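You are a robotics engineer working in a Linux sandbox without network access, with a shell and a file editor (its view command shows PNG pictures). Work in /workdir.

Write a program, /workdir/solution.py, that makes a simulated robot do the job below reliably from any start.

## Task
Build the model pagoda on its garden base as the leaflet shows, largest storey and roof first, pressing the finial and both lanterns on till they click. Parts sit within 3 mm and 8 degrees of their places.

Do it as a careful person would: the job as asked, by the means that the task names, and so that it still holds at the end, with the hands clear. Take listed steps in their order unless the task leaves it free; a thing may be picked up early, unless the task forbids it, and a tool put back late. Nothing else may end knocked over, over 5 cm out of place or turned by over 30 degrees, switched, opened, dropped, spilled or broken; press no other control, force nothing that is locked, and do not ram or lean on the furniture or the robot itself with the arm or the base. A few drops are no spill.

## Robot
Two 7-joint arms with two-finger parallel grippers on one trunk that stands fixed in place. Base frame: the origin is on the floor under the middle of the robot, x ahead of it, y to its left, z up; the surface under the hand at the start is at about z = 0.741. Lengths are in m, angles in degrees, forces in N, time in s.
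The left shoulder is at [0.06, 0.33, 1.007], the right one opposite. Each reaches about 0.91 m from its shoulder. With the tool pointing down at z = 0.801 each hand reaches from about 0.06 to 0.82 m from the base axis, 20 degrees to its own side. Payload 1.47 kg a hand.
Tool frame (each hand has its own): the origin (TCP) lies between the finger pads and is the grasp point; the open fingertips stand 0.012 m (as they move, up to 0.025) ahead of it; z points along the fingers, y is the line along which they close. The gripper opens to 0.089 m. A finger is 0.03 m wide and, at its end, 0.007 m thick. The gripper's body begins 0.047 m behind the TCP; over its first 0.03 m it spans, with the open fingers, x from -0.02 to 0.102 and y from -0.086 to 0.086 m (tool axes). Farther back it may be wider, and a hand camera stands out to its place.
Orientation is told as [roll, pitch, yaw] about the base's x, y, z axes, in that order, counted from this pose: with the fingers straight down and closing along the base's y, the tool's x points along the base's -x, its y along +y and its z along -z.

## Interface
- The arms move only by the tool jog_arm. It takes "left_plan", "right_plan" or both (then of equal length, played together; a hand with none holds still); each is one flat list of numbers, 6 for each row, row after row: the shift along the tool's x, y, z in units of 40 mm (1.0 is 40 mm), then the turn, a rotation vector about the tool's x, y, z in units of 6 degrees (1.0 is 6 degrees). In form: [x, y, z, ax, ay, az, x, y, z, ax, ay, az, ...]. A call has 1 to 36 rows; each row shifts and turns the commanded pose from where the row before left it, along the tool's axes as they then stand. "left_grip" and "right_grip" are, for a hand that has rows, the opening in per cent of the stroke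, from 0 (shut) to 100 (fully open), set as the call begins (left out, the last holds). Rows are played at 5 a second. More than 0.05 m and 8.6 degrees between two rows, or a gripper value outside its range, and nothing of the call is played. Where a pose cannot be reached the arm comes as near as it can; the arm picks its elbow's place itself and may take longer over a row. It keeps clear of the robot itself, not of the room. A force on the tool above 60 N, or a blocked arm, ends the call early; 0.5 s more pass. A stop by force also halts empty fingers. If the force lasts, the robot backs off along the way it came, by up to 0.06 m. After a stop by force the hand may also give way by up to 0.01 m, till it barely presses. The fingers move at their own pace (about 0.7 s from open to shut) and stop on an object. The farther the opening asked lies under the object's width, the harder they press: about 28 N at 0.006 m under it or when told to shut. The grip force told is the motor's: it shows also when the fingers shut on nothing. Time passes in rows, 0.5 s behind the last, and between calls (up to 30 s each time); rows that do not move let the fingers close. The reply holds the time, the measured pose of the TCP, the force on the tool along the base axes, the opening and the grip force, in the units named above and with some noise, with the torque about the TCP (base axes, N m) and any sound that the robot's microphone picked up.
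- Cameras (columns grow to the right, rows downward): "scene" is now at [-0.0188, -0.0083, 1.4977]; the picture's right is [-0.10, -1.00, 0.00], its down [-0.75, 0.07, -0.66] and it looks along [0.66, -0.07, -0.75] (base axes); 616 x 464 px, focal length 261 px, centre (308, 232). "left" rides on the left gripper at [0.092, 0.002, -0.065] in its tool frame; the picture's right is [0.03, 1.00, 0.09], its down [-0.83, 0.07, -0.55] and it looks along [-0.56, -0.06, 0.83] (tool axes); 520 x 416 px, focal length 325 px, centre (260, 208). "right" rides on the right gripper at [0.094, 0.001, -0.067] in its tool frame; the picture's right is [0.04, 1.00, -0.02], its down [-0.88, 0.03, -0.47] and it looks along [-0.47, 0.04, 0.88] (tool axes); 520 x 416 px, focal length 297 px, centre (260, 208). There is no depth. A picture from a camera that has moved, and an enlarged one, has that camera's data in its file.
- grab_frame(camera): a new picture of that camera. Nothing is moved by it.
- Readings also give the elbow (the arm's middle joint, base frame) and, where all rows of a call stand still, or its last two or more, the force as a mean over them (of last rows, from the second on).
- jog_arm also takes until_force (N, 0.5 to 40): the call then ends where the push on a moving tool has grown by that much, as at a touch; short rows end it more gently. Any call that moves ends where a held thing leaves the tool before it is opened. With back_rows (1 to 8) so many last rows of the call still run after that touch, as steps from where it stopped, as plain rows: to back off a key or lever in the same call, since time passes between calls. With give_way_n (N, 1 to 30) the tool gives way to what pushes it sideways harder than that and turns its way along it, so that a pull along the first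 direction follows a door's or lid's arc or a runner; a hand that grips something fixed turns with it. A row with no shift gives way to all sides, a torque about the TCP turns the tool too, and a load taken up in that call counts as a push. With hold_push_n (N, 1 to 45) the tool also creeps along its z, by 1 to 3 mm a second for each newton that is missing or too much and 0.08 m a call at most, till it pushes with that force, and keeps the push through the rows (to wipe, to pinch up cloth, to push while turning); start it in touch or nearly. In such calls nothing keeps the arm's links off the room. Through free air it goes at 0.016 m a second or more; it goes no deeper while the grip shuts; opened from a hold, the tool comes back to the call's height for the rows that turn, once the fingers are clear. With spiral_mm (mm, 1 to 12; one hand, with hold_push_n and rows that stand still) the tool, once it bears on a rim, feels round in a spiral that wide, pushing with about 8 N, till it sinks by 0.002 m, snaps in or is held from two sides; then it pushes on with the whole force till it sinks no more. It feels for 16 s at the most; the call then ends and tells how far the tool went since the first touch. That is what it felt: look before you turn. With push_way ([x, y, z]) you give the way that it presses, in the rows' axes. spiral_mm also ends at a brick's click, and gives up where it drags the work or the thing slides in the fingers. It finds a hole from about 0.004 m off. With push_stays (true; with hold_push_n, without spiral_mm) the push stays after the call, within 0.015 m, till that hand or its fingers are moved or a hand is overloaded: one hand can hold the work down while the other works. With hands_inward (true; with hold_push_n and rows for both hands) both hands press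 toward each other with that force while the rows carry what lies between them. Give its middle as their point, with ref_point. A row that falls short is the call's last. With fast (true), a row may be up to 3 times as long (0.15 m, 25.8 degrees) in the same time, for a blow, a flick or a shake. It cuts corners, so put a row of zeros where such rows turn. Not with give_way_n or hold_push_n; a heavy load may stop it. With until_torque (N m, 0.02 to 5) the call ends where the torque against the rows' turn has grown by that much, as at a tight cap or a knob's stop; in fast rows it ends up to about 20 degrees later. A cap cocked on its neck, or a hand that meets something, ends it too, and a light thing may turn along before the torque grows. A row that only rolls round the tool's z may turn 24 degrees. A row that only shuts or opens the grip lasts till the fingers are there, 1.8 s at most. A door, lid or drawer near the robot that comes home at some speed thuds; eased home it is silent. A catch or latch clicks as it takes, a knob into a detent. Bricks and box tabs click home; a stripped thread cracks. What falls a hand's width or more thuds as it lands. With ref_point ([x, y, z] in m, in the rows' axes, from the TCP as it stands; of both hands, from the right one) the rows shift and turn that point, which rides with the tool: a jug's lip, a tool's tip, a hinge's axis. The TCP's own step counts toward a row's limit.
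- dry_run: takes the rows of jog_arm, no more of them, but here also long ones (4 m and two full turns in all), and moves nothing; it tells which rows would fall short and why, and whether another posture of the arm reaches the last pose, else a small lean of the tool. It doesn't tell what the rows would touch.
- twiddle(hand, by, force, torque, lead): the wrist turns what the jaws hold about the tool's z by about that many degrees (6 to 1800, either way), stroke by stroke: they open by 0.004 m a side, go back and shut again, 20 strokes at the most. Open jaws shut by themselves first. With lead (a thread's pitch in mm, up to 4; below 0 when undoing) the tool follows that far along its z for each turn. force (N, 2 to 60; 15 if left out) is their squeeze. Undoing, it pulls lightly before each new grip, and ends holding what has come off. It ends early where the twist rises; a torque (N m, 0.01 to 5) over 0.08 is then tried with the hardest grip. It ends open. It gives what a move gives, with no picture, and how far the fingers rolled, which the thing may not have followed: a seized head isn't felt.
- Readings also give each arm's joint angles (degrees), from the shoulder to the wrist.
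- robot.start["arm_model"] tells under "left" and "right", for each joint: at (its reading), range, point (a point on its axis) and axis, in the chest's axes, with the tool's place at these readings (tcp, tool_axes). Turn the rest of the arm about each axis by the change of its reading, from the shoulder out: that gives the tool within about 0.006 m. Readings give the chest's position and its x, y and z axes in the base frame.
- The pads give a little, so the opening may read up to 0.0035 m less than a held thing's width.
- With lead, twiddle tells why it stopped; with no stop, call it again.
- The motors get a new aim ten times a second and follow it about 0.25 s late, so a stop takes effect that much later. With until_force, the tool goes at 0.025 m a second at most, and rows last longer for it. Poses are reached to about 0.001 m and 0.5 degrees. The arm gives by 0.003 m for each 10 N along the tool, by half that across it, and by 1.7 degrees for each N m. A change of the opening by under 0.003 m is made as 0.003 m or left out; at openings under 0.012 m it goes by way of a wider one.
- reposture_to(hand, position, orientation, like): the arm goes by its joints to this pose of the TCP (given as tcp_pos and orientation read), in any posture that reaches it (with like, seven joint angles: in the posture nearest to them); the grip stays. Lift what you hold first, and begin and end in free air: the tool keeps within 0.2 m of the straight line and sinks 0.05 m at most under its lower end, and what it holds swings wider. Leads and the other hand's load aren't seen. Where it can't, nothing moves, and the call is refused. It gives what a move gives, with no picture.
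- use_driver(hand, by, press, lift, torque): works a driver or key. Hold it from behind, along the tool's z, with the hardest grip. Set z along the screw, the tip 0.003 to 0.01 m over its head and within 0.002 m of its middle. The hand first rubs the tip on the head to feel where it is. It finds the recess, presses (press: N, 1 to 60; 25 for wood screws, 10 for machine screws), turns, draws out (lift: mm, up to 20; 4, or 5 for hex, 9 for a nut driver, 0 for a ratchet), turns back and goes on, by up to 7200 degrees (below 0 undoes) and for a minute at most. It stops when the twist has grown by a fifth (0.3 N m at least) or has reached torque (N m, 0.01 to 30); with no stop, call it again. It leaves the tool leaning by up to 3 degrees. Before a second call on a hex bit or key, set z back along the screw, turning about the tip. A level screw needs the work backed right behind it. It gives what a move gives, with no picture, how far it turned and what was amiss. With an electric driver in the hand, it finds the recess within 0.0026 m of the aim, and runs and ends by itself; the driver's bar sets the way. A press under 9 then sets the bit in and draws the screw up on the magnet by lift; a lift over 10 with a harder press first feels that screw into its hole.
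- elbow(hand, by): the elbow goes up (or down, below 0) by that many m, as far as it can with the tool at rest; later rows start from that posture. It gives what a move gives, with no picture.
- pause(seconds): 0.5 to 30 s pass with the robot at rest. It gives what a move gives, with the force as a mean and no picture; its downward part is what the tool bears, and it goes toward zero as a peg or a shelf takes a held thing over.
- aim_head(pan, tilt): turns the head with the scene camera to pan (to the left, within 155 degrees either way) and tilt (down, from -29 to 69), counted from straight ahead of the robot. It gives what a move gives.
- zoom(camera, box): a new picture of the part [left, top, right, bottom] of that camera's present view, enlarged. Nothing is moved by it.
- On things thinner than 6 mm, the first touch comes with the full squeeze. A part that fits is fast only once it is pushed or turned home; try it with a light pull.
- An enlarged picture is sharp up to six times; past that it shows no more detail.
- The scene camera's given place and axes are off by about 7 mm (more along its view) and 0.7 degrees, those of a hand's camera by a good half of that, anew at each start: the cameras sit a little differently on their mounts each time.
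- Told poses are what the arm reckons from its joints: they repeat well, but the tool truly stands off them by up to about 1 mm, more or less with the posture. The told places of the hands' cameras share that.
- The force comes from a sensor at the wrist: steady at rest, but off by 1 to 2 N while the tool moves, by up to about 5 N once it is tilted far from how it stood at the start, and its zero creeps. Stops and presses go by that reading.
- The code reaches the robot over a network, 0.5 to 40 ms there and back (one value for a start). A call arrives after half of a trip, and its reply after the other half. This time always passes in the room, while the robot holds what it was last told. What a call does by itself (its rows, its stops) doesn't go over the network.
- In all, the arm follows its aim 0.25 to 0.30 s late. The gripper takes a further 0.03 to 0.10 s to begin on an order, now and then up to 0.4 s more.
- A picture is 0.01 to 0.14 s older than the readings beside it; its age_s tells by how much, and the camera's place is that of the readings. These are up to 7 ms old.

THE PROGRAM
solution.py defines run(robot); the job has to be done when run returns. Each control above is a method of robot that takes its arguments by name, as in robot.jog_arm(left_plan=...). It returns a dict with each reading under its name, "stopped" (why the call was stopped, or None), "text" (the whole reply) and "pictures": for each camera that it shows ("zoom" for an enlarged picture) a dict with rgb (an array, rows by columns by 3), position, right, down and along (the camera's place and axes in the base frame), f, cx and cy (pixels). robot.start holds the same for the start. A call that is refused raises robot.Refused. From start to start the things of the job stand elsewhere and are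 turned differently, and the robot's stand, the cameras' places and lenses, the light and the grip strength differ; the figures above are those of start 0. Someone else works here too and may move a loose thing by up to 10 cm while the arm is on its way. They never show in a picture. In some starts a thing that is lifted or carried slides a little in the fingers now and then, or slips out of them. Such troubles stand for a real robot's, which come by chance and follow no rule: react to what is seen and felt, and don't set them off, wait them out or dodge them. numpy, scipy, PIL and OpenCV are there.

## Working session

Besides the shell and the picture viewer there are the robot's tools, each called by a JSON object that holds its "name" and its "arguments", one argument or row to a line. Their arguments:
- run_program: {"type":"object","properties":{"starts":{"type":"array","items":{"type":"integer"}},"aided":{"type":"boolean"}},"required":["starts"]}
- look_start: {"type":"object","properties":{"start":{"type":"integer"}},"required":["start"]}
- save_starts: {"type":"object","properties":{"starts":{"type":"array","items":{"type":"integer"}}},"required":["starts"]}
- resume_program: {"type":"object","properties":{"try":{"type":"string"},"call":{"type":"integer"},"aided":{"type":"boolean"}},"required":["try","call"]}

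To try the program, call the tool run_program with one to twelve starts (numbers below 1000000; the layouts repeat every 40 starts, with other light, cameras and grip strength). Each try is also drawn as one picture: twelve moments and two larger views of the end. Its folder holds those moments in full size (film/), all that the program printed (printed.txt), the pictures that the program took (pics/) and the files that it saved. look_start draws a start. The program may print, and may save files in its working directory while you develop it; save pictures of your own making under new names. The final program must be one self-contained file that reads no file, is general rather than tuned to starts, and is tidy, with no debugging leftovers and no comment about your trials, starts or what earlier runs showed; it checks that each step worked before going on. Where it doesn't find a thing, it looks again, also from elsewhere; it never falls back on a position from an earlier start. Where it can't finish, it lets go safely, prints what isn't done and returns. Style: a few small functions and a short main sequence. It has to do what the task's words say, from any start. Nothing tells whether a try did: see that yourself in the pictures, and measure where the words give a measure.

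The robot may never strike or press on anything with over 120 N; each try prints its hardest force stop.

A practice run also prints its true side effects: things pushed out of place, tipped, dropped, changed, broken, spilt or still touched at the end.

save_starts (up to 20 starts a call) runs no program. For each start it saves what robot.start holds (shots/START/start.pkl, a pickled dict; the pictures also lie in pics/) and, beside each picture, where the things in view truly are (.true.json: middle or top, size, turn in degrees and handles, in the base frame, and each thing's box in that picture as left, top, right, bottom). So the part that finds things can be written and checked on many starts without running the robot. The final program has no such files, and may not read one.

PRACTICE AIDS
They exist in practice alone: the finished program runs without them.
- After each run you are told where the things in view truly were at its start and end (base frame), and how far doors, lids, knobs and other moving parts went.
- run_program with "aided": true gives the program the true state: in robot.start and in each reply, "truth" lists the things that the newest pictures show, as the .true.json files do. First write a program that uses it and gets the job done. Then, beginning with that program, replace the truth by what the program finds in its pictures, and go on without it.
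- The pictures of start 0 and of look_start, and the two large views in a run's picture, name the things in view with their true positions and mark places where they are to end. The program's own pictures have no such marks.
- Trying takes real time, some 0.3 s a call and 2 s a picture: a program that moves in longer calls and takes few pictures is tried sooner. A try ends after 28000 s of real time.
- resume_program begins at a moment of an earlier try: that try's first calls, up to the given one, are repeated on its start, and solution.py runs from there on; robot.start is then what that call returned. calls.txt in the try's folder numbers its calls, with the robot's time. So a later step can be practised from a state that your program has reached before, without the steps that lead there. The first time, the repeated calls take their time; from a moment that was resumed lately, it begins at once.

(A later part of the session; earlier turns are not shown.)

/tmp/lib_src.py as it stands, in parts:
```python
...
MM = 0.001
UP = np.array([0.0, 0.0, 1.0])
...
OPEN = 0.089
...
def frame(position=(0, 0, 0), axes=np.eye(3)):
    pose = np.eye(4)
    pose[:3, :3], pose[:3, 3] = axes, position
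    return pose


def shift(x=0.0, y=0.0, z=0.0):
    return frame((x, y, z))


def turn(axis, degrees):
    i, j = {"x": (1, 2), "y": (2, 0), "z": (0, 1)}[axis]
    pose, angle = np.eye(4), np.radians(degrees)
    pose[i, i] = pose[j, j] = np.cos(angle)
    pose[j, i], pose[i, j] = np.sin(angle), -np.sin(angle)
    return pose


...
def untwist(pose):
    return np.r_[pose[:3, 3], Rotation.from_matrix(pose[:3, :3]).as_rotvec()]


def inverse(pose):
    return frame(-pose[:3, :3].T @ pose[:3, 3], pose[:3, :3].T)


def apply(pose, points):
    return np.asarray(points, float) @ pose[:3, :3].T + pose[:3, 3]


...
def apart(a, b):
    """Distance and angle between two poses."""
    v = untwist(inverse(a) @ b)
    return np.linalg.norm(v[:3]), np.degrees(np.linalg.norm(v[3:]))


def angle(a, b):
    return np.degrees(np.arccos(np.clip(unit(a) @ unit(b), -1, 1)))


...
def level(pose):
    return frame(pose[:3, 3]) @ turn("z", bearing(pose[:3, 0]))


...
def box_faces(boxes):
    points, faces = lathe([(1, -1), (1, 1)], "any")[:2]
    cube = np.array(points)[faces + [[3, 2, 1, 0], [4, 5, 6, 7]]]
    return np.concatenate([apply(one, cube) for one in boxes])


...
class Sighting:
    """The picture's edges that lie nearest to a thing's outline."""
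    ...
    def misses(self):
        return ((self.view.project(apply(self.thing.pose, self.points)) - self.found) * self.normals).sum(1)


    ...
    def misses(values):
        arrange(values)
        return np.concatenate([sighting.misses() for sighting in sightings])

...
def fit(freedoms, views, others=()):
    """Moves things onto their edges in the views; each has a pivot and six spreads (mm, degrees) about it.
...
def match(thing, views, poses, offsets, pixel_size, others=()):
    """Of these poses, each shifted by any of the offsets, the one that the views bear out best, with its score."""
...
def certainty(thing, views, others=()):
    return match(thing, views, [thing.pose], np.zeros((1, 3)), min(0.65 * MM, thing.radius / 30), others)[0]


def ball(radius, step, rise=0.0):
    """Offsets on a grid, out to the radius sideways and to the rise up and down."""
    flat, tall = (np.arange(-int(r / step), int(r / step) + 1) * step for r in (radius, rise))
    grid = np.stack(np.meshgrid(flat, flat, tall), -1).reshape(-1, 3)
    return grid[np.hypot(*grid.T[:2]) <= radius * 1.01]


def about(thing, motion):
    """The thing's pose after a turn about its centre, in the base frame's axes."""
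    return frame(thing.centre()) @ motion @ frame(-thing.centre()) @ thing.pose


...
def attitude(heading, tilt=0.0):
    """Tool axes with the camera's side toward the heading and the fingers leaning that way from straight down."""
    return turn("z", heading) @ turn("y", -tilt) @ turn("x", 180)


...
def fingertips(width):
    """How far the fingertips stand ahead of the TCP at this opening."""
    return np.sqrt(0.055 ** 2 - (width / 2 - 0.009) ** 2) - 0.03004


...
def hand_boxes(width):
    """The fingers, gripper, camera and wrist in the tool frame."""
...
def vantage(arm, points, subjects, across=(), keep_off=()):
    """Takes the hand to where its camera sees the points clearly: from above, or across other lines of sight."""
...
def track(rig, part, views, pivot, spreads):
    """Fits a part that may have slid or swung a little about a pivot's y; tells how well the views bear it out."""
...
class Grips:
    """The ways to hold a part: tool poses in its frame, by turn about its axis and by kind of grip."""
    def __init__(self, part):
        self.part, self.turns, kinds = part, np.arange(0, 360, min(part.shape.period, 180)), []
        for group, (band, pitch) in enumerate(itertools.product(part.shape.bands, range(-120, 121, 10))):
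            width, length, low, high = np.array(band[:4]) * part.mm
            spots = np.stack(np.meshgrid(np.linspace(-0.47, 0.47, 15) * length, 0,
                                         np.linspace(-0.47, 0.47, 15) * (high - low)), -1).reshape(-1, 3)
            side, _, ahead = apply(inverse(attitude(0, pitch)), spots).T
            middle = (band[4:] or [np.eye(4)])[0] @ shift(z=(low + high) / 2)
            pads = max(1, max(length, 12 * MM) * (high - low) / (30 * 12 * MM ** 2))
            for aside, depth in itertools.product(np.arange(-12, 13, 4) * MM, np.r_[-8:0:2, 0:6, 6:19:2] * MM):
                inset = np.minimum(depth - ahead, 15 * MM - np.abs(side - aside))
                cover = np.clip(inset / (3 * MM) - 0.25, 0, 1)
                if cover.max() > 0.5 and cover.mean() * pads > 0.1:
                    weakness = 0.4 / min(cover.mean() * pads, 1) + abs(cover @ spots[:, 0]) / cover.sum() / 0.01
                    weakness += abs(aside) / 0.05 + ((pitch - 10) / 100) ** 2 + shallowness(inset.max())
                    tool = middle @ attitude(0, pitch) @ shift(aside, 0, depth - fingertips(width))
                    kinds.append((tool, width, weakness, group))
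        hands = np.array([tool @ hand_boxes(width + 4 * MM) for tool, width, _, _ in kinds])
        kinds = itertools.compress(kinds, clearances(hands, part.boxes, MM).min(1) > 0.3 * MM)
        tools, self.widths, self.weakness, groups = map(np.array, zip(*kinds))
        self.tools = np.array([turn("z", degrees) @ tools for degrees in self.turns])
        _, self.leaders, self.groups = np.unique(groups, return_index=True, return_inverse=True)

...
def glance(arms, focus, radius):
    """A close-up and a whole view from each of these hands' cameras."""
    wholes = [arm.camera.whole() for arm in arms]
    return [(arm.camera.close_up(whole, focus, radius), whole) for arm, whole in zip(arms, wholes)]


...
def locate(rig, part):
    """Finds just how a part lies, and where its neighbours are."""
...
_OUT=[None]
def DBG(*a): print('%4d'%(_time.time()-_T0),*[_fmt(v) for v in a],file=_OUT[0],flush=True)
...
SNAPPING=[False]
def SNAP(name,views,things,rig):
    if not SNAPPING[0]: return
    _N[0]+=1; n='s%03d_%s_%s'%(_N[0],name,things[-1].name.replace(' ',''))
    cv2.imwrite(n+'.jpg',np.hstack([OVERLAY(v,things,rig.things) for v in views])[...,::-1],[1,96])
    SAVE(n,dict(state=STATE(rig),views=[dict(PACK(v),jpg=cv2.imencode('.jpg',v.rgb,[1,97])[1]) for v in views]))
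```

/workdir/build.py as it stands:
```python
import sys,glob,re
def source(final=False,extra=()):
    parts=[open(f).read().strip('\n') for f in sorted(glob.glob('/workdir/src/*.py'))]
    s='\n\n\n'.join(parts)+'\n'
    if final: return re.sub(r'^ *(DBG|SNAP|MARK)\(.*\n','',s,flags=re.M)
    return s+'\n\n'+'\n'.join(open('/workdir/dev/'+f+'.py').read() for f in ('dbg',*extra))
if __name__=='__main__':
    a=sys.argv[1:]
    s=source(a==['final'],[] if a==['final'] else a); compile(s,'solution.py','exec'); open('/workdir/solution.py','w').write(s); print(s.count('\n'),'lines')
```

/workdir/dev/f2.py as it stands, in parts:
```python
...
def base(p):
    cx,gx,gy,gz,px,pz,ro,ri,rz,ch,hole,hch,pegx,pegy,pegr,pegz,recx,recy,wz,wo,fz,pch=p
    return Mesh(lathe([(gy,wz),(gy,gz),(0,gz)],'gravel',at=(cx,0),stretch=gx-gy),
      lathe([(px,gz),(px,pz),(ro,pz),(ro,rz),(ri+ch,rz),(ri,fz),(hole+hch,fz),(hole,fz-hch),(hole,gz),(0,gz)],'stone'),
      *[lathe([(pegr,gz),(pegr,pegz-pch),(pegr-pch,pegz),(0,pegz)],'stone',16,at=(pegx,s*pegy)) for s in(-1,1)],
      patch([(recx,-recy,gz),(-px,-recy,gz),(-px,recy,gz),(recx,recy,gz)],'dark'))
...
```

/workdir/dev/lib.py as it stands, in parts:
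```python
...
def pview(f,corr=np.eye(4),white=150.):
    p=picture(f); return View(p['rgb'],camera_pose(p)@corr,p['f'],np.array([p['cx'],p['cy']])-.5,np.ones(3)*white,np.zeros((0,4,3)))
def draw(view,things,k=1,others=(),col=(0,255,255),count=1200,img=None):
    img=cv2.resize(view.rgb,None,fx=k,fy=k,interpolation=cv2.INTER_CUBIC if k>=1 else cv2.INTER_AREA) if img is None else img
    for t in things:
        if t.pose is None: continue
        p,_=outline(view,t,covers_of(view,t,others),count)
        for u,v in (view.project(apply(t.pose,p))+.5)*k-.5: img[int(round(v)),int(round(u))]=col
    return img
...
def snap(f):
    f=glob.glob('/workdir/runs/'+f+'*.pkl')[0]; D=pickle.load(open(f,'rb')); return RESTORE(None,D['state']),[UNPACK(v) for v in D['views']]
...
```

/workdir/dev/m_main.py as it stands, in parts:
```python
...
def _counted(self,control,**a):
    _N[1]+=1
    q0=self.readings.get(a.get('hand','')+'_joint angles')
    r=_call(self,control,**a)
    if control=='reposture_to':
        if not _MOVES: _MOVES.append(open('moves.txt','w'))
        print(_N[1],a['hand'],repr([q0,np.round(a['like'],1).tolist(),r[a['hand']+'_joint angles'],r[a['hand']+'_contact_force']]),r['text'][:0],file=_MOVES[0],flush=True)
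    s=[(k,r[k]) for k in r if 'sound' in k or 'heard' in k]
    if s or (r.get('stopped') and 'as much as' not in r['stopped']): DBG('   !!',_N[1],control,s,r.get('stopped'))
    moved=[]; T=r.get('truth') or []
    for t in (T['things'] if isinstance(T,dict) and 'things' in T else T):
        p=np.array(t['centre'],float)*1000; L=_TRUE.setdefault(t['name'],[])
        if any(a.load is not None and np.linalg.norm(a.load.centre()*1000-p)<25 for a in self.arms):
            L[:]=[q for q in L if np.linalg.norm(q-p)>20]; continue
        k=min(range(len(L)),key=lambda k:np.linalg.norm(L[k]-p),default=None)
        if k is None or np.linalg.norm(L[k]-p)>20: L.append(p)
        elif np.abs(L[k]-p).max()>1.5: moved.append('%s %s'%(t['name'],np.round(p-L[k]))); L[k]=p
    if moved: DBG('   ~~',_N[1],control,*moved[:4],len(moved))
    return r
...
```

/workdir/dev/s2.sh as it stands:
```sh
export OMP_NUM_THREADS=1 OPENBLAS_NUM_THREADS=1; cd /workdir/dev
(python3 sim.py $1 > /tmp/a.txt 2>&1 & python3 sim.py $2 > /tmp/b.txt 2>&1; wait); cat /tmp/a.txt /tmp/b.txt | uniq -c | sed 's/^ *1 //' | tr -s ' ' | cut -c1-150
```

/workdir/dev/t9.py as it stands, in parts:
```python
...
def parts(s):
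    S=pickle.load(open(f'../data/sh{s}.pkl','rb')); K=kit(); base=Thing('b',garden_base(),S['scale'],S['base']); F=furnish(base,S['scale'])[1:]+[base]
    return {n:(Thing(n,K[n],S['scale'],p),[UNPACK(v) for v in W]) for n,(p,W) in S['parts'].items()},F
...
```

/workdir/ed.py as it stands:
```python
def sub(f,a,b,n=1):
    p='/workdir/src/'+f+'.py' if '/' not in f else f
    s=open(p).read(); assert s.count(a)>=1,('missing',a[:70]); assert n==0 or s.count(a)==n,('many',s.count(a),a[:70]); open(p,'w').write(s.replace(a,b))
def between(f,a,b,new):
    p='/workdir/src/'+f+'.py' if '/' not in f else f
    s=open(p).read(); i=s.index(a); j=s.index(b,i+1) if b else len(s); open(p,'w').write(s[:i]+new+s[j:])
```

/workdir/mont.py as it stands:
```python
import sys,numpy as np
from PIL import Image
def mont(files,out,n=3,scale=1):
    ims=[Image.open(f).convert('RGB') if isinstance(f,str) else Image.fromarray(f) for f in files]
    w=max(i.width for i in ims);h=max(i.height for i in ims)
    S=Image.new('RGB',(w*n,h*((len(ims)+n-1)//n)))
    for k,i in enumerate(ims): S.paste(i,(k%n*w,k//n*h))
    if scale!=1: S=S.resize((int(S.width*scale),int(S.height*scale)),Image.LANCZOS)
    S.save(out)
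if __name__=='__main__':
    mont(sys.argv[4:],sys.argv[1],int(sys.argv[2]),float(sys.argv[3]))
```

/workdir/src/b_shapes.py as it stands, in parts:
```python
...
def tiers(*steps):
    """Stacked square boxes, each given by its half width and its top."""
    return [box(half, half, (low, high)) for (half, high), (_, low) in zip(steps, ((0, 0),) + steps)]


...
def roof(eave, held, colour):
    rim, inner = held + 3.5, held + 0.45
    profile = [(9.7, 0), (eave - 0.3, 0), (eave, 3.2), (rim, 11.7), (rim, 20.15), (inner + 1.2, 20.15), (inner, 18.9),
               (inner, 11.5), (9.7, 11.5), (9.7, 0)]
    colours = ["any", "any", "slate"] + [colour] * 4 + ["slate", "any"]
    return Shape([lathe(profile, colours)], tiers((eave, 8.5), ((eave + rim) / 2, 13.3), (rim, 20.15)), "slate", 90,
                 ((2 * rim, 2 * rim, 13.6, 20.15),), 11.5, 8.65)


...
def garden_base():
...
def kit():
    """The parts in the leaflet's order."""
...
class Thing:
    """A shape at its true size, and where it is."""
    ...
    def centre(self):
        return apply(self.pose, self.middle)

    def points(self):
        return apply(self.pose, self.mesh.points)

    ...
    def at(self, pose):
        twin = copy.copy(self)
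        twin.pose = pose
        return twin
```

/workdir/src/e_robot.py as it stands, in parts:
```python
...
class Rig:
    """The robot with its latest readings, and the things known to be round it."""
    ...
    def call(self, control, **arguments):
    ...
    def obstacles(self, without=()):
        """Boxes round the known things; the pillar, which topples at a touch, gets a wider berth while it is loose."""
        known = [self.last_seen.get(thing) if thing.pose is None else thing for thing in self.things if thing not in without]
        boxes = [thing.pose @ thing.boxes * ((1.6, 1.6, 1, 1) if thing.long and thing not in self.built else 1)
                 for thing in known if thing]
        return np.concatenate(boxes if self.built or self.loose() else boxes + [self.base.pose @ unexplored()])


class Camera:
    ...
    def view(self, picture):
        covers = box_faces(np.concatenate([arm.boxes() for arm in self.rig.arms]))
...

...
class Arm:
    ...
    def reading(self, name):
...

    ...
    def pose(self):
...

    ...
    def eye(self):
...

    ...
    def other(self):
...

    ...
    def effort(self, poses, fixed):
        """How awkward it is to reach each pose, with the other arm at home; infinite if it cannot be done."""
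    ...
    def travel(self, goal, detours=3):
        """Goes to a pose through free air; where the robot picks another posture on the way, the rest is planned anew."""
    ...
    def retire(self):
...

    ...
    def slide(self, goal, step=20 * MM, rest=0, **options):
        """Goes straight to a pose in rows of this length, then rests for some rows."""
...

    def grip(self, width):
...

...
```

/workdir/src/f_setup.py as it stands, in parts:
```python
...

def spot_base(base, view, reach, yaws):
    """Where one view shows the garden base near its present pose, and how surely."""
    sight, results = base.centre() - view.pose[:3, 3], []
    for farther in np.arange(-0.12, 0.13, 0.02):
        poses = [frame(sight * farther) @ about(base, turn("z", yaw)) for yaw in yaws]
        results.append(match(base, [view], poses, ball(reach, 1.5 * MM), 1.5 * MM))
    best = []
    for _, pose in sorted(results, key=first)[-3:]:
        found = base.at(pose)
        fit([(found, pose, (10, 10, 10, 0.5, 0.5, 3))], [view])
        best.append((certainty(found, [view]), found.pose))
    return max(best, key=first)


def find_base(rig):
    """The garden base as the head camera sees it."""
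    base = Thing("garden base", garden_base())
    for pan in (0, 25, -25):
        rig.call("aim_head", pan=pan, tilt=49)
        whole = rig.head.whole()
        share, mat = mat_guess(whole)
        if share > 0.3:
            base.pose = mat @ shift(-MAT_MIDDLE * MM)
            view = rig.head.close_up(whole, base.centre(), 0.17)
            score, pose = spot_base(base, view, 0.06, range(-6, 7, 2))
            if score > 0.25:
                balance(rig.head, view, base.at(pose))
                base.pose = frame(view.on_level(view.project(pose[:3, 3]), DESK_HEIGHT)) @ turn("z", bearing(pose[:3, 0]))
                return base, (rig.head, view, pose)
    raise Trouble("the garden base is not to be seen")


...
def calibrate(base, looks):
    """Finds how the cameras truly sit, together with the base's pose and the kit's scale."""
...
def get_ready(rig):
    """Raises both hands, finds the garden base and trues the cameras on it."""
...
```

View /workdir/pics/m.png

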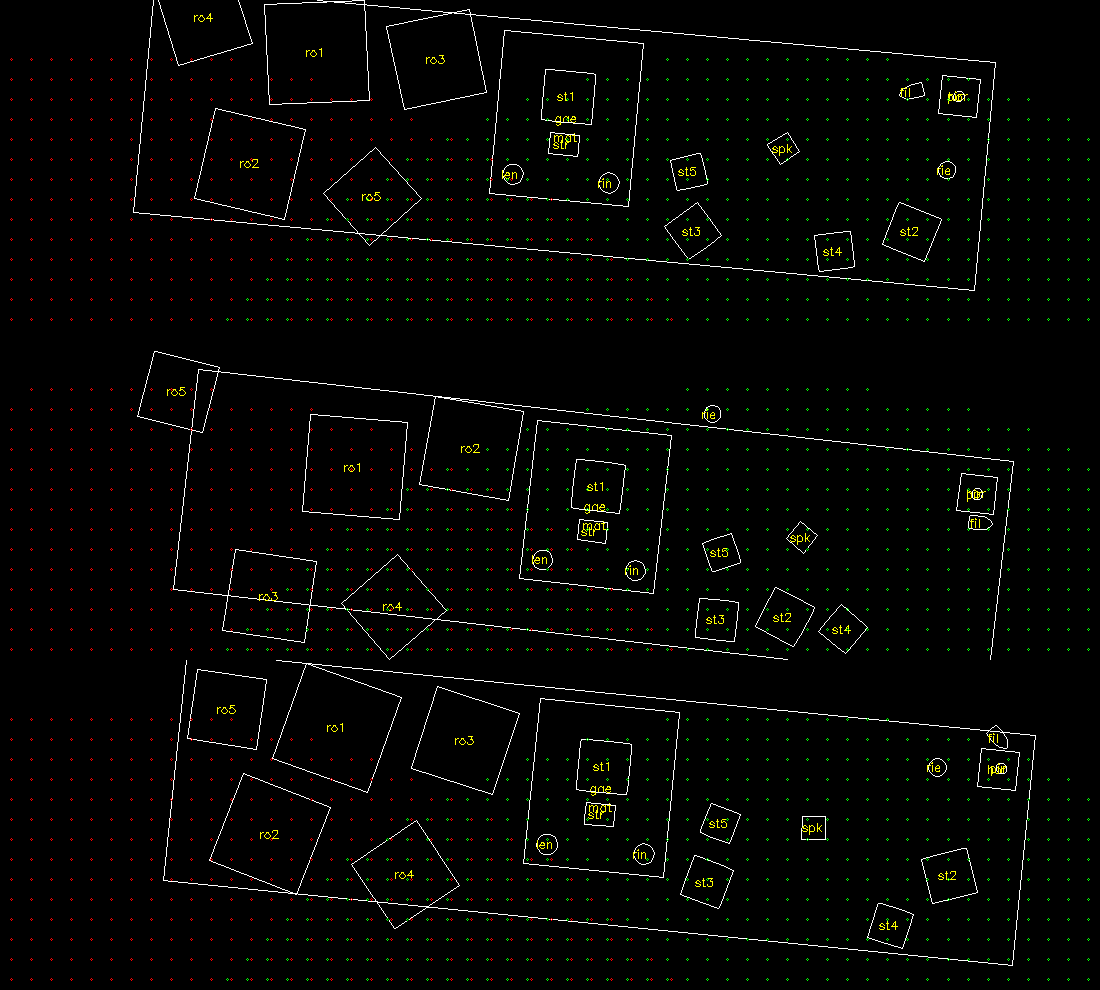

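```bash
cd /workdir/dev; cat > m_exp.py <<'E'
def run(robot):
    import traceback
    _OUT[0]=open('dbg.txt','w'); rig=Rig(robot); SNAPPING[0]=True
    try:
        get_ready(rig); part=rig.parts[4]; arm=rig.arms[0]; mm=part.mm; width=part.shape.bands[0][0]*mm
        for tilt in (0,30,45):
            locate(rig,part)
            def tool(z,k): return part.pose@turn('z',k)@shift(z=z*mm)@attitude(0,tilt)@shift(15*MM*bool(tilt),0,-fingertips(width))
            k=min(range(0,360,90),key=lambda k:arm.effort([tool(13,k)],rig.obstacles([part]))[0])
            if np.isinf(arm.effort([tool(13,k)],rig.obstacles([part]))[0]): continue
            arm.grip(width+4*MM); arm.travel(tool(60,k)); arm.slide(tool(17,k),2*MM,until_force=3)
            low=lambda: apply(inverse(part.pose)@arm.pose,[(-15*MM*bool(tilt),0,fingertips(arm.width))])[0]/mm
            out=[]
            for z in np.arange(14,8.9,-.7):
                arm.slide(tool(z,k),rest=2); out.append('%.1f:%.1f'%(low()[2],arm.reading('contact_force')[2]))
                if arm.reading('contact_force')[2]>3: break
            DBG('EXP',tilt,out); z=low()[2]+.8
            arm.slide(tool(z,k)); arm.grip(width-7*MM); origin=arm.aim; DBG('EXP width',width*1000,arm.width*1000,low(),arm.reading('contact_force'))
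            arm.load,arm.hold=part,inverse(arm.pose)@part.pose
            arm.slide(shift(z=.06)@arm.aim,5*MM)
            arm.travel(shift(-.05,-.15,.2)@origin@turn('z',30)); arm.travel(shift(z=.06)@origin)
            vantage(arm.other,part.points(),[part],[part.centre()-arm.eye])
            before=part.pose; V=[p[0] for p in glance(rig.arms,part.centre(),.07)]
            s=track(rig,part,V,arm.pose,(2,.5,2,1.5,4,1.5)); SNAP('watch',V,[part],rig)
            DBG('EXP moved',s,untwist(inverse(before)@part.pose)*np.repeat([1000,57.3],3),arm.width*1000,arm.reading('contact_force'))
            arm.other.retire(); arm.slide(origin,2*MM,until_force=3); arm.load=None; arm.grip(width+6*MM); arm.slide(shift(z=.06)@arm.pose,5*MM)
    except Exception: DBG('EXP',traceback.format_exc()[-600:])
    rig.call('aim_head',pan=150,tilt=0)
E
cd ..; python3 build.py m_exp
```

```text
2121 lines
```

{"name": "run_program", "arguments": {
  "starts": [15,17],
  "aided": true
}}

```text
start 15: the program ran to its end; ended at 336 s after 238 calls; force stops 0; side effects: none; picture: runs/035_start15/film.png
truly, at the start (base frame, m): pagoda storey middle [0.463, -0.338, 0.772], turned -102.0 degrees; pagoda roof middle [0.648, 0.092, 0.762], turned 84.0 degrees; pagoda storey middle [0.457, -0.507, 0.768], turned -172.0 degrees; pagoda roof middle [0.542, 0.168, 0.762], turned 81.0 degrees; pagoda storey middle [0.503, -0.271, 0.768], turned 68.0 degrees; pagoda roof middle [0.699, 0.204, 0.762], turned -99.0 degrees; pagoda storey middle [0.462, -0.403, 0.768], turned -86.0 degrees; pagoda roof middle [0.626, -0.028, 0.762], turned -110.0 degrees; pagoda storey middle [0.56, -0.266, 0.768], turned 73.0 degrees; pagoda roof middle [0.524, 0.031, 0.762], turned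 37.0 degrees; heart pillar middle [0.578, -0.535, 0.884], turned 82.0 degrees; spire block middle [0.53, -0.357, 0.758], turned 75.0 degrees; ringed spire middle [0.444, -0.28, 0.772], turned -174.0 degrees; stone stair middle [0.539, -0.559, 0.759], turned 42.0 degrees; spire finial middle [0.515, -0.473, 0.764], turned -150.0 degrees; stone lantern middle [0.637, -0.384, 0.771], turned 65.0 degrees
truly, at the end (base frame, m): pagoda storey middle [0.463, -0.338, 0.772], turned -102.0 degrees; pagoda roof middle [0.648, 0.091, 0.762], turned 84.0 degrees; pagoda storey middle [0.457, -0.507, 0.768], turned -172.0 degrees; pagoda roof middle [0.542, 0.168, 0.762], turned 81.0 degrees; pagoda storey middle [0.503, -0.271, 0.768], turned 68.0 degrees; pagoda roof middle [0.699, 0.204, 0.762], turned -99.0 degrees; pagoda storey middle [0.462, -0.403, 0.768], turned -86.0 degrees; pagoda roof middle [0.626, -0.028, 0.762], turned -110.0 degrees; ringed spire middle [0.444, -0.28, 0.772], turned -174.0 degrees; calculator clear button middle [0.736, -0.004, 0.761], slid to -0.0 (shut 0.0, open 0.002); five hundred yen coin middle [0.771, 0.102, 0.75], turned -7.0 degrees; fifty yen coin middle [0.781, 0.132, 0.75], turned 134.0 degrees; calculator zero button middle [0.734, -0.031, 0.761], slid to -0.0 (shut 0.0, open 0.002); calculator one button middle [0.761, -0.006, 0.761], slid to -0.0 (shut 0.0, open 0.002); fifty yen coin middle [0.779, 0.169, 0.75], turned -38.0 degrees; hundred yen coin middle [0.803, 0.105, 0.75], turned 40.0 degrees
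truly, parts that move: calculator clear button slides from 0 (shut) to 2 (open) mm: -0 at the start, -0 to -0 on the way, -0 at the end; calculator zero button slides from 0 (shut) to 2 (open) mm: -0 at the start, -0 to -0 on the way, -0 at the end; calculator one button slides from 0 (shut) to 2 (open) mm: -0 at the start, -0 to -0 on the way, -0 at the end

start 17: the program ran to its end; ended at 363 s after 252 calls; force stops 0; side effects: none; picture: runs/035_start17/film.png
truly, at the start (base frame, m): pagoda storey middle [0.49, -0.325, 0.761], turned -9.0 degrees; pagoda roof middle [0.569, 0.227, 0.751], turned 85.0 degrees; pagoda storey middle [0.508, -0.198, 0.757], turned -6.0 degrees; pagoda roof middle [0.659, 0.048, 0.751], turned 80.0 degrees; pagoda storey middle [0.508, -0.465, 0.757], turned 94.0 degrees; pagoda roof middle [0.683, 0.164, 0.751], turned -29.0 degrees; pagoda storey middle [0.48, -0.392, 0.757], turned 125.0 degrees; pagoda roof middle [0.563, 0.115, 0.751], turned 88.0 degrees; pagoda storey middle [0.59, -0.216, 0.757], turned 116.0 degrees; pagoda roof middle [0.743, 0.305, 0.751], turned -75.0 degrees; heart pillar middle [0.634, -0.499, 0.874], turned -121.0 degrees; spire block middle [0.571, -0.319, 0.747], turned -115.0 degrees; ringed spire middle [0.452, -0.422, 0.761], turned -135.0 degrees; stone stair middle [0.642, -0.408, 0.748], turned 108.0 degrees; spire finial middle [0.603, -0.465, 0.748], turned -23.0 degrees; stone lantern middle [0.626, -0.323, 0.751], turned -33.0 degrees
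truly, at the end (base frame, m): pagoda roof middle [0.57, 0.229, 0.751], turned 85.0 degrees; pagoda roof middle [0.659, 0.048, 0.751], turned 80.0 degrees; pagoda roof middle [0.683, 0.164, 0.751], turned -29.0 degrees; pagoda roof middle [0.563, 0.115, 0.751], turned 88.0 degrees; pagoda roof middle [0.743, 0.305, 0.751], turned -75.0 degrees; ringed spire middle [0.452, -0.422, 0.761], turned -135.0 degrees; fifty yen coin middle [0.808, 0.189, 0.738], turned 135.0 degrees; five hundred yen coin middle [0.836, 0.236, 0.738], turned 10.0 degrees; hundred yen coin middle [0.839, 0.203, 0.738], turned -131.0 degrees; coin tray middle [0.84, 0.214, 0.74], turned -6.0 degrees; fifty yen coin middle [0.852, 0.273, 0.738], turned 151.0 degrees; wind-up radio middle [0.734, 0.48, 0.776], turned -102.0 degrees; five hundred yen coin middle [0.859, 0.181, 0.738], turned -178.0 degrees; hundred yen coin middle [0.869, 0.241, 0.738], turned 57.0 degrees; ten yen coin middle [0.875, 0.207, 0.738], turned -84.0 degrees; calculator middle [0.829, 0.024, 0.741], turned -96.0 degrees
```

```bash
cd /workdir; grep -h -A0 -E "EXP|calib|Error|Trouble" runs/035*/dbg.txt | cut -c1-420; grep -h calib runs/033_start1[57]/dbg.txt | cut -c1-420
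```

```text
  93 calib 0.993 <608.9 -161.9 752.9 y-6.6 t0.0> [3.57 1.41 -0.48 -6.02 10.04 0.47 -5.26 0.41 -0.33 2.02 -6.47 8.24 -0.57 0.44 -8.99 6.78 -7.46 -3.58] [0.67 1.00 0.59 0.85 0.72 0.12] [0.86 0.86 0.86 0.81 0.87 0.83 0.74 0.86 0.85 0.88 0.85] [0.19 0.22 0.20 0.25 0.23 0.21 0.61 0.27 0.25 0.19 0.23]
--
 170 EXP 0 [15.5:0.1 15.5:0.3 14.4:0.2 13.4:0.0 13.5:-0.2 12.5:0.1 11.4:0.2 10.4:0.2]
 174 EXP width 51.742 51.600 [-0.16 -0.06 11.81] [-0.40 -0.70 -0.30]
 199 EXP moved 0.567 [0.44 -0.03 -0.17 -0.06 -0.07 0.08] 51.600 [-0.30 -0.40 -0.10]
--
 248 EXP 30 [14.1:0.1 13.0:0.0 13.0:-0.1 12.2:0.0 11.2:0.3 11.2:0.1 10.2:0.1 9.9:1.6]
 254 EXP width 51.742 51.600 [0.10 0.28 10.53] [-0.70 -0.30 0.00]
 281 EXP moved 0.500 [0.02 0.07 -0.35 0.02 -0.01 0.05] 51.600 [-0.40 -0.50 -0.40]
--
 334 EXP 45 [13.4:0.1 12.4:0.2 12.4:0.0 11.3:0.0 10.4:0.3 10.4:0.2 9.9:1.4 9.6:2.8]
 341 EXP width 51.742 51.600 [-0.21 0.41 10.40] [-0.60 -1.00 2.60]
 360 EXP moved 0.514 [-0.21 0.25 -0.44 -0.09 -0.24 -0.07] 51.600 [-0.50 -0.40 -0.20]
--
  96 calib 1.011 <639.6 -105.6 741.5 y-6.0 t0.0> [-0.17 3.93 2.24 -9.45 -1.60 -3.61 -1.99 -4.42 -1.11 -0.21 -0.68 -0.90 -2.89 0.57 0.87 0.06 2.16 -0.28] [0.55 0.93 0.51 0.88 0.47 0.17] [0.86 0.75 0.83 0.90 0.85 0.88 0.88 0.84 0.85 0.82 0.85] [0.17 0.83 0.21 0.23 0.28 0.18 0.24 0.27 0.22 0.23 0.23]
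--
 185 EXP 0 [14.4:0.4 13.5:0.4 12.6:0.4 12.7:0.5 11.7:0.3 10.6:0.2 10.7:0.4 9.8:0.5]
 191 EXP width 52.683 52.400 [0.42 -0.28 10.63] [0.10 0.20 0.30]
 216 EXP moved 0.567 [-0.49 0.28 -0.26 0.19 -0.07 0.01] 52.400 [0.00 0.00 -0.30]
--
 263 EXP 30 [14.7:0.3 13.9:0.3 13.0:0.3 13.0:0.3 11.8:0.4 10.9:0.2 10.9:0.4 10.0:0.4]
 268 EXP width 52.683 52.400 [-0.21 0.05 10.61] [-0.40 -1.30 0.40]
 292 EXP moved 0.462 [0.08 0.25 -0.36 0.05 0.26 0.08] 52.400 [-0.70 -0.90 -0.40]
--
 338 EXP 45 [14.5:0.1 13.4:0.2 13.4:0.2 12.3:0.1 11.3:0.3 11.3:0.2 10.2:0.0 9.5:0.7]
 343 EXP width 52.683 52.400 [0.02 0.40 10.25] [-1.10 -1.80 0.70]
--
 385 EXP moved 0.483 [-0.07 0.67 -0.51 0.17 0.11 0.05] 52.400 [-0.60 -1.90 -0.20]
 132 calib 0.994 <609.3 -161.9 752.9 y-6.6 t0.0> [3.25 1.55 0.31 -5.41 10.28 1.12 -5.38 0.13 -0.42 1.23 -6.93 9.39 -1.14 -0.66 -9.16 4.23 -6.03 -2.55] [0.47 0.51 0.33 0.39 0.47 0.08] [0.87 0.84 0.85 0.80 0.86 0.83 0.86 0.85 0.87 0.87 0.90] [0.18 0.32 0.14 0.32 0.22 0.28 0.29 0.36 0.22 0.31 0.26]
 144 calib 1.012 <639.4 -105.8 741.5 y-6.0 t0.0> [-0.34 4.56 2.59 -8.84 -1.24 -3.06 -1.80 -4.77 -1.52 -1.02 -0.43 -0.86 -2.57 0.97 0.48 -0.21 1.05 -0.10] [0.58 0.61 0.33 0.57 0.58 0.18] [0.86 0.85 0.83 0.90 0.87 0.87 0.74 0.84 0.85 0.81 0.85] [0.18 1.01 0.21 0.31 0.22 0.17 0.84 0.36 0.22 0.36 0.37]
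```

```bash
cd /workdir/dev; ls ../runs/035_start17/pics | head -50 | grep png | tr '\n' ' '; cat > z2.py <<'E'
from lib import *
import lib
class C:
    def __init__(s): s.correction=np.eye(4)
def looks_of(run):
    rig,_=snap(run+'/s001'); cams=[C(),C(),C()]; L=[]
    for k,f in enumerate(sorted(glob.glob(f'../runs/{run}/pics/*zoom*.png'))[:11]):
        c=[rig.head,rig.arms[0].camera,rig.arms[1].camera][(k+4)//5]
        v=pview(f); v.white=c.green*c.grey_by_green
        if k: v.covers=box_faces(v.pose@inverse(rig.arms[(k-1)//5].mount)@hand_boxes(OPEN))
        b=Thing('b',garden_base(),1,rig.base.pose); s,p=spot_base(b,v,0.03,(-2,0,2)); L.append((cams[(k+4)//5],v,p))
    return L
if __name__=='__main__':
  ims=[]
  for run in sys.argv[1:]:
    L=looks_of(run); b=Thing('b',garden_base())
    r=[np.median(np.abs(Sighting(v,b.at(p),(),.5e-3).misses())) for _,v,p in L]; print(np.round(r,2))
    calibrate(b,L); r=[np.median(np.abs(Sighting(v,b,(),.5e-3).misses())) for _,v,p in L]
    ims.append(draw(L[np.argmax(r)][1],[b],1.3,col=(255,0,0),count=700))
  mont(ims,'../pics/m.png',2,1)
E
python3 z2.py 035_start15 035_start17 | cut -c1-400
```

```text
000_left.png 000_right.png 000_scene.png 010_scene.png 011_zoom.png 016_left.png 017_zoom.png 026_left.png 027_zoom.png 036_left.png 037_zoom.png 043_left.png 044_zoom.png 052_left.png 053_zoom.png 060_right.png 061_zoom.png 069_right.png 070_zoom.png 081_right.png 082_zoom.png 089_right.png 090_zoom.png 095_right.png 096_zoom.png [0.2  0.19 0.21 0.23 0.24 0.23 0.2  0.24 0.26 0.18 0.23]
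   6 calib 0.994 <609.2 -161.9 752.8 y-6.6 t0.0> [3.32 1.44 -1.23 -5.81 10.11 0.32 -5.38 0.35 -0.47 2.12 -6.49 8.18 -0.84 -0.21 -9.35 6.19 -7.73 -3.61] [0.56 0.44 0.31 0.41 0.51 0.08] [0.86 0.87 0.86 0.81 0.87 0.81 0.89 0.87 0.86 0.87 0.85] [0.19 0.20 0.20 0.24 0.21 0.22 0.21 0.27 0.23 0.19 0.29]
[0.14 0.19 0.21 0.22 0.21 0.18 0.22 0.22 0.2  0.23 0.27]
  12 calib 1.011 <639.8 -105.7 741.8 y-6.1 t0.0> [-0.37 3.78 1.77 -9.27 -1.40 -3.26 -1.56 -5.01 -1.63 -0.89 -1.56 -0.64 -2.82 0.67 0.56 0.40 2.08 0.22] [0.48 0.29 0.32 0.32 0.52 0.14] [0.86 0.87 0.83 0.89 0.88 0.87 0.86 0.84 0.84 0.81 0.84] [0.17 0.20 0.21 0.22 0.27 0.16 0.25 0.25 0.21 0.22 0.24]
```

View /workdir/pics/m.png

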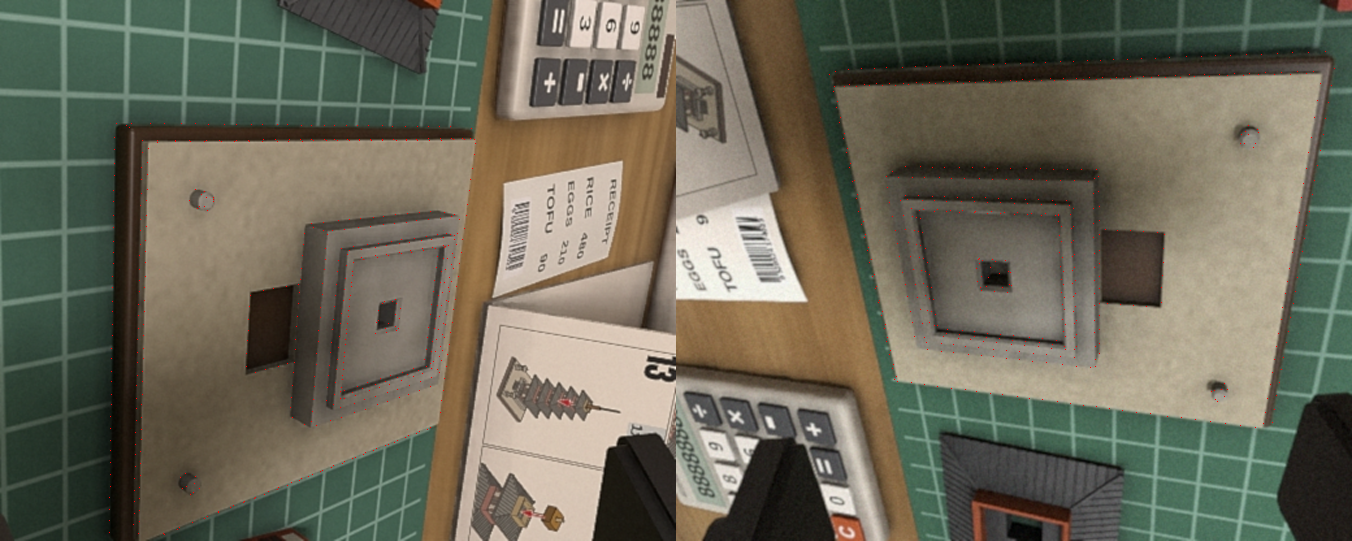

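```bash
cd /workdir; diff -rq src bak/src_7; grep -h " base " runs/035_start1[57]/dbg.txt | sed -E 's/<[^>]*> \[[^]]*\]//' | cut -c1-90; cd dev; cat > z3.py <<'E'
from z2 import *
for run,k in (('035_start15',6),('035_start17',1)):
    L=looks_of(run); c,v,p=L[k]; out=[]
    R=np.random.default_rng(1)
    for _ in range(12):
        b=Thing('b',garden_base(),1,frame(R.normal(size=3)*.008)@level(p)@turn('z',R.normal()))
        s,q=spot_base(b,v,.04,(-2,0,2)); out.append('%.2f/%.1f'%(s,apart(p,q)[0]*1000))
    print(run,*out)
E
python3 z3.py
```

```text
Files src/b_shapes.py and bak/src_7/b_shapes.py differ
Files src/e_robot.py and bak/src_7/e_robot.py differ
Files src/f_setup.py and bak/src_7/f_setup.py differ
Files src/i_plan.py and bak/src_7/i_plan.py differ
  17 base left  0.497 <607.9 -156.3 749.8 y-5.7 t0.2>
  24 base left  0.458 <604.3 -164.3 747.1 y-6.2 t0.3>
  32 base left  0.494 <615.2 -165.0 753.9 y-6.1 t0.3>
  41 base left  0.585 <602.9 -166.4 755.0 y-6.4 t0.5>
  47 base left  0.457 <604.2 -166.9 751.3 y-6.0 t0.3>
  54 base right  0.361 <613.9 -163.9 744.7 y-6.6 t0.4>
  64 base right  0.495 <611.1 -155.0 743.9 y-6.6 t0.6>
  74 base right  0.390 <611.8 -163.9 742.0 y-6.7 t0.1>
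  82 base right  0.514 <611.2 -170.6 745.1 y-7.1 t0.3>
  90 base right  0.559 <618.7 -167.6 748.3 y-6.8 t0.6>
  17 base left  0.421 <637.9 -100.8 744.1 y-6.1 t0.2>
  27 base left  0.521 <639.3 -109.4 746.2 y-6.0 t0.1>
  36 base left  0.426 <637.0 -101.3 741.9 y-6.2 t0.0>
  45 base left  0.450 <634.3 -105.0 741.5 y-6.1 t0.2>
  52 base left  0.625 <634.5 -105.8 742.3 y-6.1 t0.2>
  61 base right  0.455 <639.8 -102.3 744.4 y-6.0 t0.1>
  71 base right  0.538 <636.6 -106.9 743.5 y-6.1 t0.2>
  80 base right  0.508 <638.5 -105.6 745.8 y-5.9 t0.2>
  87 base right  0.527 <641.1 -109.2 744.1 y-6.0 t0.2>
  93 base right  0.504 <643.0 -105.1 744.3 y-6.0 t0.1>
035_start15 0.39/0.0 0.39/0.0 0.39/0.0 0.39/0.0 0.39/0.0 0.39/0.0 0.39/0.0 0.34/3.6 0.39/0.0 0.39/0.0 0.39/0.0 0.39/0.0
035_start17 0.56/0.0 0.56/0.0 0.55/0.0 0.55/0.0 0.55/0.0 0.41/3.4 0.55/0.0 0.35/12.4 0.55/0.0 0.55/0.0 0.55/0.0 0.56/0.0
```

```bash
cd /workdir; PYTHONPATH=. python3 - <<'E'
from ed import *
between('f_setup','def spot_base(','\n\n\ndef find_base','''def spot_base(base, view, reach, yaws):
    """Where one view shows the garden base near its present pose, and how surely; a coarse search, then a fine one."""
    fine = []
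    for depth, size, reach, yaws in ((0.12, 1.5 * MM, reach, yaws), (0.06, 0.7 * MM, 6 * MM, (-0.7, 0, 0.7))):
        sight = base.centre() - view.pose[:3, 3]
        rough = [match(base, [view], [frame(sight * farther) @ about(base, turn("z", yaw)) for yaw in yaws],
                       ball(reach, size), size) for farther in np.linspace(-depth, depth, 13)]
        for found in (base.at(pose) for _, pose in sorted(rough, key=first)[-3:]):
            fit([(found, found.pose, (10, 10, 10, 0.5, 0.5, 3))], [view])
            fine.append((certainty(found, [view]), found.pose))
        base = base.at(max(fine, key=first)[1])
    return max(fine, key=first)''')
sub('b_shapes','tiers((eave, 8.5), ((eave + rim) / 2, 13.3), (rim, 20.15))','tiers((eave, 8), ((eave + rim) / 2, 11.2), (rim, 20.15))')
sub('b_shapes','((2 * rim, 2 * rim, 13.6, 20.15),)','((2 * rim, 2 * rim, 11.7, 20.15),)')
sub('i_plan','cover.mean() * pads > 0.1:','cover.mean() * pads > 0.04:')
sub('i_plan','weakness = 0.4 / min(cover.mean() * pads, 1) +','weakness = 0.4 / min(cover.mean() * pads, 1) ** 0.8 +')
E
cd dev; export OMP_NUM_THREADS=1; python3 z3.py & python3 - <<'E'
from lib import *
for n in ('roof 1','roof 5','storey 2','stair','spire block','left lantern'):
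    p=Thing(n,kit()[n]); g=Grips(p); out=[]
    for k in range(len(g.leaders)):
        i=np.flatnonzero(g.groups==k); j=i[g.weakness[i].argmin()]; T=g.tools[0,j]
        low=apply(T,[(x,0,fingertips(g.widths[j])) for x in (-.015,.015)])[:,2].min()*1000
        t=angle(T[:3,2],-UP)*np.sign(T[2,0])
        if 0<=t<=91: out.append('%d:%.1f(z%.1f)'%(round(t),g.weakness[j],low))
    print(n,len(g.widths),*out[:10])
E
wait
```

```text
roof 1 258 0:0.7(z10.9) 10:1.5(z11.1) 20:2.6(z11.7) 30:3.4(z11.6) 40:3.7(z11.7) 50:3.8(z11.7) 60:3.9(z11.8) 70:3.4(z11.7) 80:2.9(z11.9) 90:2.4(z12.9)
roof 5 241 0:0.8(z11.9) 10:1.3(z11.4) 20:2.0(z11.7) 30:2.8(z11.6) 40:3.1(z11.7) 50:3.9(z12.3) 60:3.2(z11.8) 70:3.0(z12.1) 80:2.6(z12.1) 90:1.8(z12.9)
storey 2 2975 0:0.4(z-3.0) 10:0.4(z-7.4) 20:0.4(z-9.1) 30:0.5(z0.5) 40:0.6(z-3.3) 50:0.6(z-5.8) 60:0.7(z-5.6) 70:0.9(z0.2) 80:1.2(z-1.0) 90:1.4(z-2.0)
stair 5280 0:0.4(z-4.5) 10:0.4(z-8.9) 20:0.4(z-10.9) 30:0.4(z-12.4) 40:0.5(z-14.9) 50:0.6(z-15.0) 60:0.7(z-14.5) 70:0.8(z-13.4) 80:0.9(z-11.7) 90:1.0(z-9.5)
spire block 2754 0:0.4(z-4.2) 10:0.4(z-8.7) 20:0.4(z-12.5) 30:0.4(z-13.9) 40:0.5(z-16.1) 50:0.6(z-16.0) 60:0.7(z-15.2) 70:0.8(z-13.8) 80:0.9(z-11.8) 90:1.0(z-9.3)
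left lantern 3981 0:0.4(z19.5) 10:0.4(z17.0) 20:0.4(z14.9) 30:0.4(z13.1) 40:0.5(z11.7) 50:0.6(z9.6) 60:0.7(z9.5) 70:0.8(z10.0) 80:0.9(z11.0) 90:1.0(z12.5)
035_start15 0.39/0.0 0.39/0.0 0.39/0.0 0.39/0.0 0.39/0.0 0.39/0.0 0.39/0.0 0.39/0.0 0.39/0.0 0.39/0.0 0.39/0.0 0.39/0.0
035_start17 0.56/0.0 0.56/0.0 0.56/0.0 0.56/0.0 0.56/0.0 0.55/0.1 0.55/0.1 0.55/0.1 0.56/0.0 0.56/0.0 0.56/0.0 0.55/0.0
```

```bash
cd /workdir/dev; C=3.5 sh s2.sh "033_start16/state04 033_start26/state04" "033_start25/state04 033_start20/state00"
```

```text
layout 033_start16/state04
 roof 1 l c3.5 w52 h2 t30>h-5 t30 
 roof 2 l c3.5 w47 h-13 t30>h-5 t30 
 roof 4 l c3.7 w38 h17 t40>h-5 t40 
 spire block r c3.6 w23 h33 t20>h-5 t20 
 finial r c3.7 w13 h106 t-2>h25 t90 
 repostures 236 time 30
layout 033_start26/state04
 roof 1 l c3.8 w53 h-20 t40>h-6 t40 
 finial r c4.0 w14 h-139 t-2>h-6 t90 
 repostures 252 time 54
layout 033_start25/state04
 finial r c1.2 w24 h-11 t-0>h78 t-0 (mat)
 repostures 218 time 41
layout 033_start20/state00
 stair r c0.7 w28 h10 t47>h-1 t49 (mat)
 stair r c3.6 w28 h-1 t0>h-1 t0 
 FAILED ringed spire there is no room to grip the ringed spire
 repostures 286 time 79
```

```bash
cd /workdir; cat dev/slips.py | head -14; for d in runs/02[4-9]_* runs/03[0-3]_*; do awk -v d=$(basename $d) '/=====/{h=$3" "$4" "$5} /!!/&&/left the|thud|slip|no longer/{print d, h, substr($0,10,150)}' $d/dbg.txt; done | tr -s ' ' | cut -c1-170
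```

```text
import glob,re
for f in sorted(glob.glob('/workdir/runs/*/dbg.txt')):
    n=0; out=[]; part=''; last=''
    for l in open(f):
        w=l.split()
        if len(w)<2: continue
        if w[1]=='move': part=' '.join(w[2:4])
        if w[1]=='gripped': n+=1
        if ('left the tool' in l and 'snap' not in last and 'lantern [' not in last and 'press' not in last) or 'thud' in l: out.append(f'{n}:{part}:{w[3]}'+(':thud' if 'thud' in l else ''))
        if w[1]=='jumped': out.append(f'{n}:{part}:jump')
        last=l
    if n: print(f.split('/')[-2],n,*out)
024_start38 0 left lantern ! 164 jog_arm [] stopped in row 5 (left hand): the held thing left the tool; the commanded pose is now the measured one
025_start38 0 left lantern ! 158 jog_arm [] stopped in row 5 (left hand): the held thing left the tool; the commanded pose is now the measured one
028_start10 16 finial call ! 1177 jog_arm [[heard thud]] None
029_start0 0 left lantern ! 167 jog_arm [] stopped in row 5 (right hand): the held thing left the tool; the commanded pose is now the measured one
029_start1 3 storey 1 ! 329 reposture_to [[heard thud]] stopped (right hand): the held thing left the tool; the commanded pose is now the measured one
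029_start11 0 left lantern ! 224 jog_arm [] stopped in row 5 (left hand): the held thing left the tool; the commanded pose is now the measured one
029_start12 0 left lantern ! 167 jog_arm [] stopped in row 5 (right hand): the held thing left the tool; the commanded pose is now the measured one
029_start12 0 left lantern ! 168 jog_arm [] stopped in row 1 (right hand): the held thing left the tool; the commanded pose is now the measured one
029_start12 1 right lantern ! 190 jog_arm [] stopped in row 10 (right hand): the held thing left the tool; the commanded pose is now the measured one
029_start12 12 roof 5 ! 829 jog_arm [] stopped in row 7 (right hand): the held thing left the tool; the commanded pose is now the measured one
029_start2 0 left lantern ! 204 jog_arm [] stopped in row 6 (left hand): the held thing left the tool; the commanded pose is now the measured one
029_start4 0 left lantern ! 162 jog_arm [] stopped in row 6 (left hand): the held thing left the tool; the commanded pose is now the measured one
029_start5 1 right lantern ! 278 jog_arm [] stopped in row 4 (left hand): the held thing left the tool; the commanded pose is now the measured one
029_start5 16 finial call ! 1277 reposture_to [] stopped (right hand): the held thing left the tool; the commanded pose is now the measured one
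030_start1 16 finial call ! 1085 jog_arm [[heard thud, thud, thud]] None
031_start11 0 left lantern ! 162 jog_arm [] stopped in row 5 (left hand): the held thing left the tool; the commanded pose is now the measured one
031_start11 1 right lantern ! 253 jog_arm [] stopped in row 8 (right hand): the held thing left the tool; the commanded pose is now the measured one
031_start18 1 right lantern ! 347 reposture_to [] stopped (right hand): the held thing left the tool; the commanded pose is now the measured one
031_start6 1 right lantern ! 207 reposture_to [] stopped (left hand): the held thing left the tool; the commanded pose is now the measured one
031_start6 1 right lantern ! 322 jog_arm [] stopped in row 5 (right hand): the held thing left the tool; the commanded pose is now the measured one
033_start15 16 finial call ! 1078 jog_arm [] stopped in row 3 (right hand): the held thing left the tool; the commanded pose is now the measured one
033_start17 16 finial call ! 1101 jog_arm [] stopped in row 7 (left hand): the held thing left the tool; the commanded pose is now the measured one
033_start22 12 roof 5 ! 802 reposture_to [] stopped (left hand): the held thing left the tool; the commanded pose is now the measured one
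033_start24 16 finial call ! 1147 jog_arm [] stopped in row 9 (right hand): the held thing left the tool; the commanded pose is now the measured one
033_start25 1 right lantern ! 256 jog_arm [] stopped in row 10 (right hand): the held thing left the tool; the commanded pose is now the measured one
033_start27 6 roof 2 ! 448 reposture_to [] stopped (left hand): the held thing left the tool; the commanded pose is now the measured one
033_start27 6 roof 2 ! 508 reposture_to [] stopped (left hand): the held thing left the tool; the commanded pose is now the measured one
```

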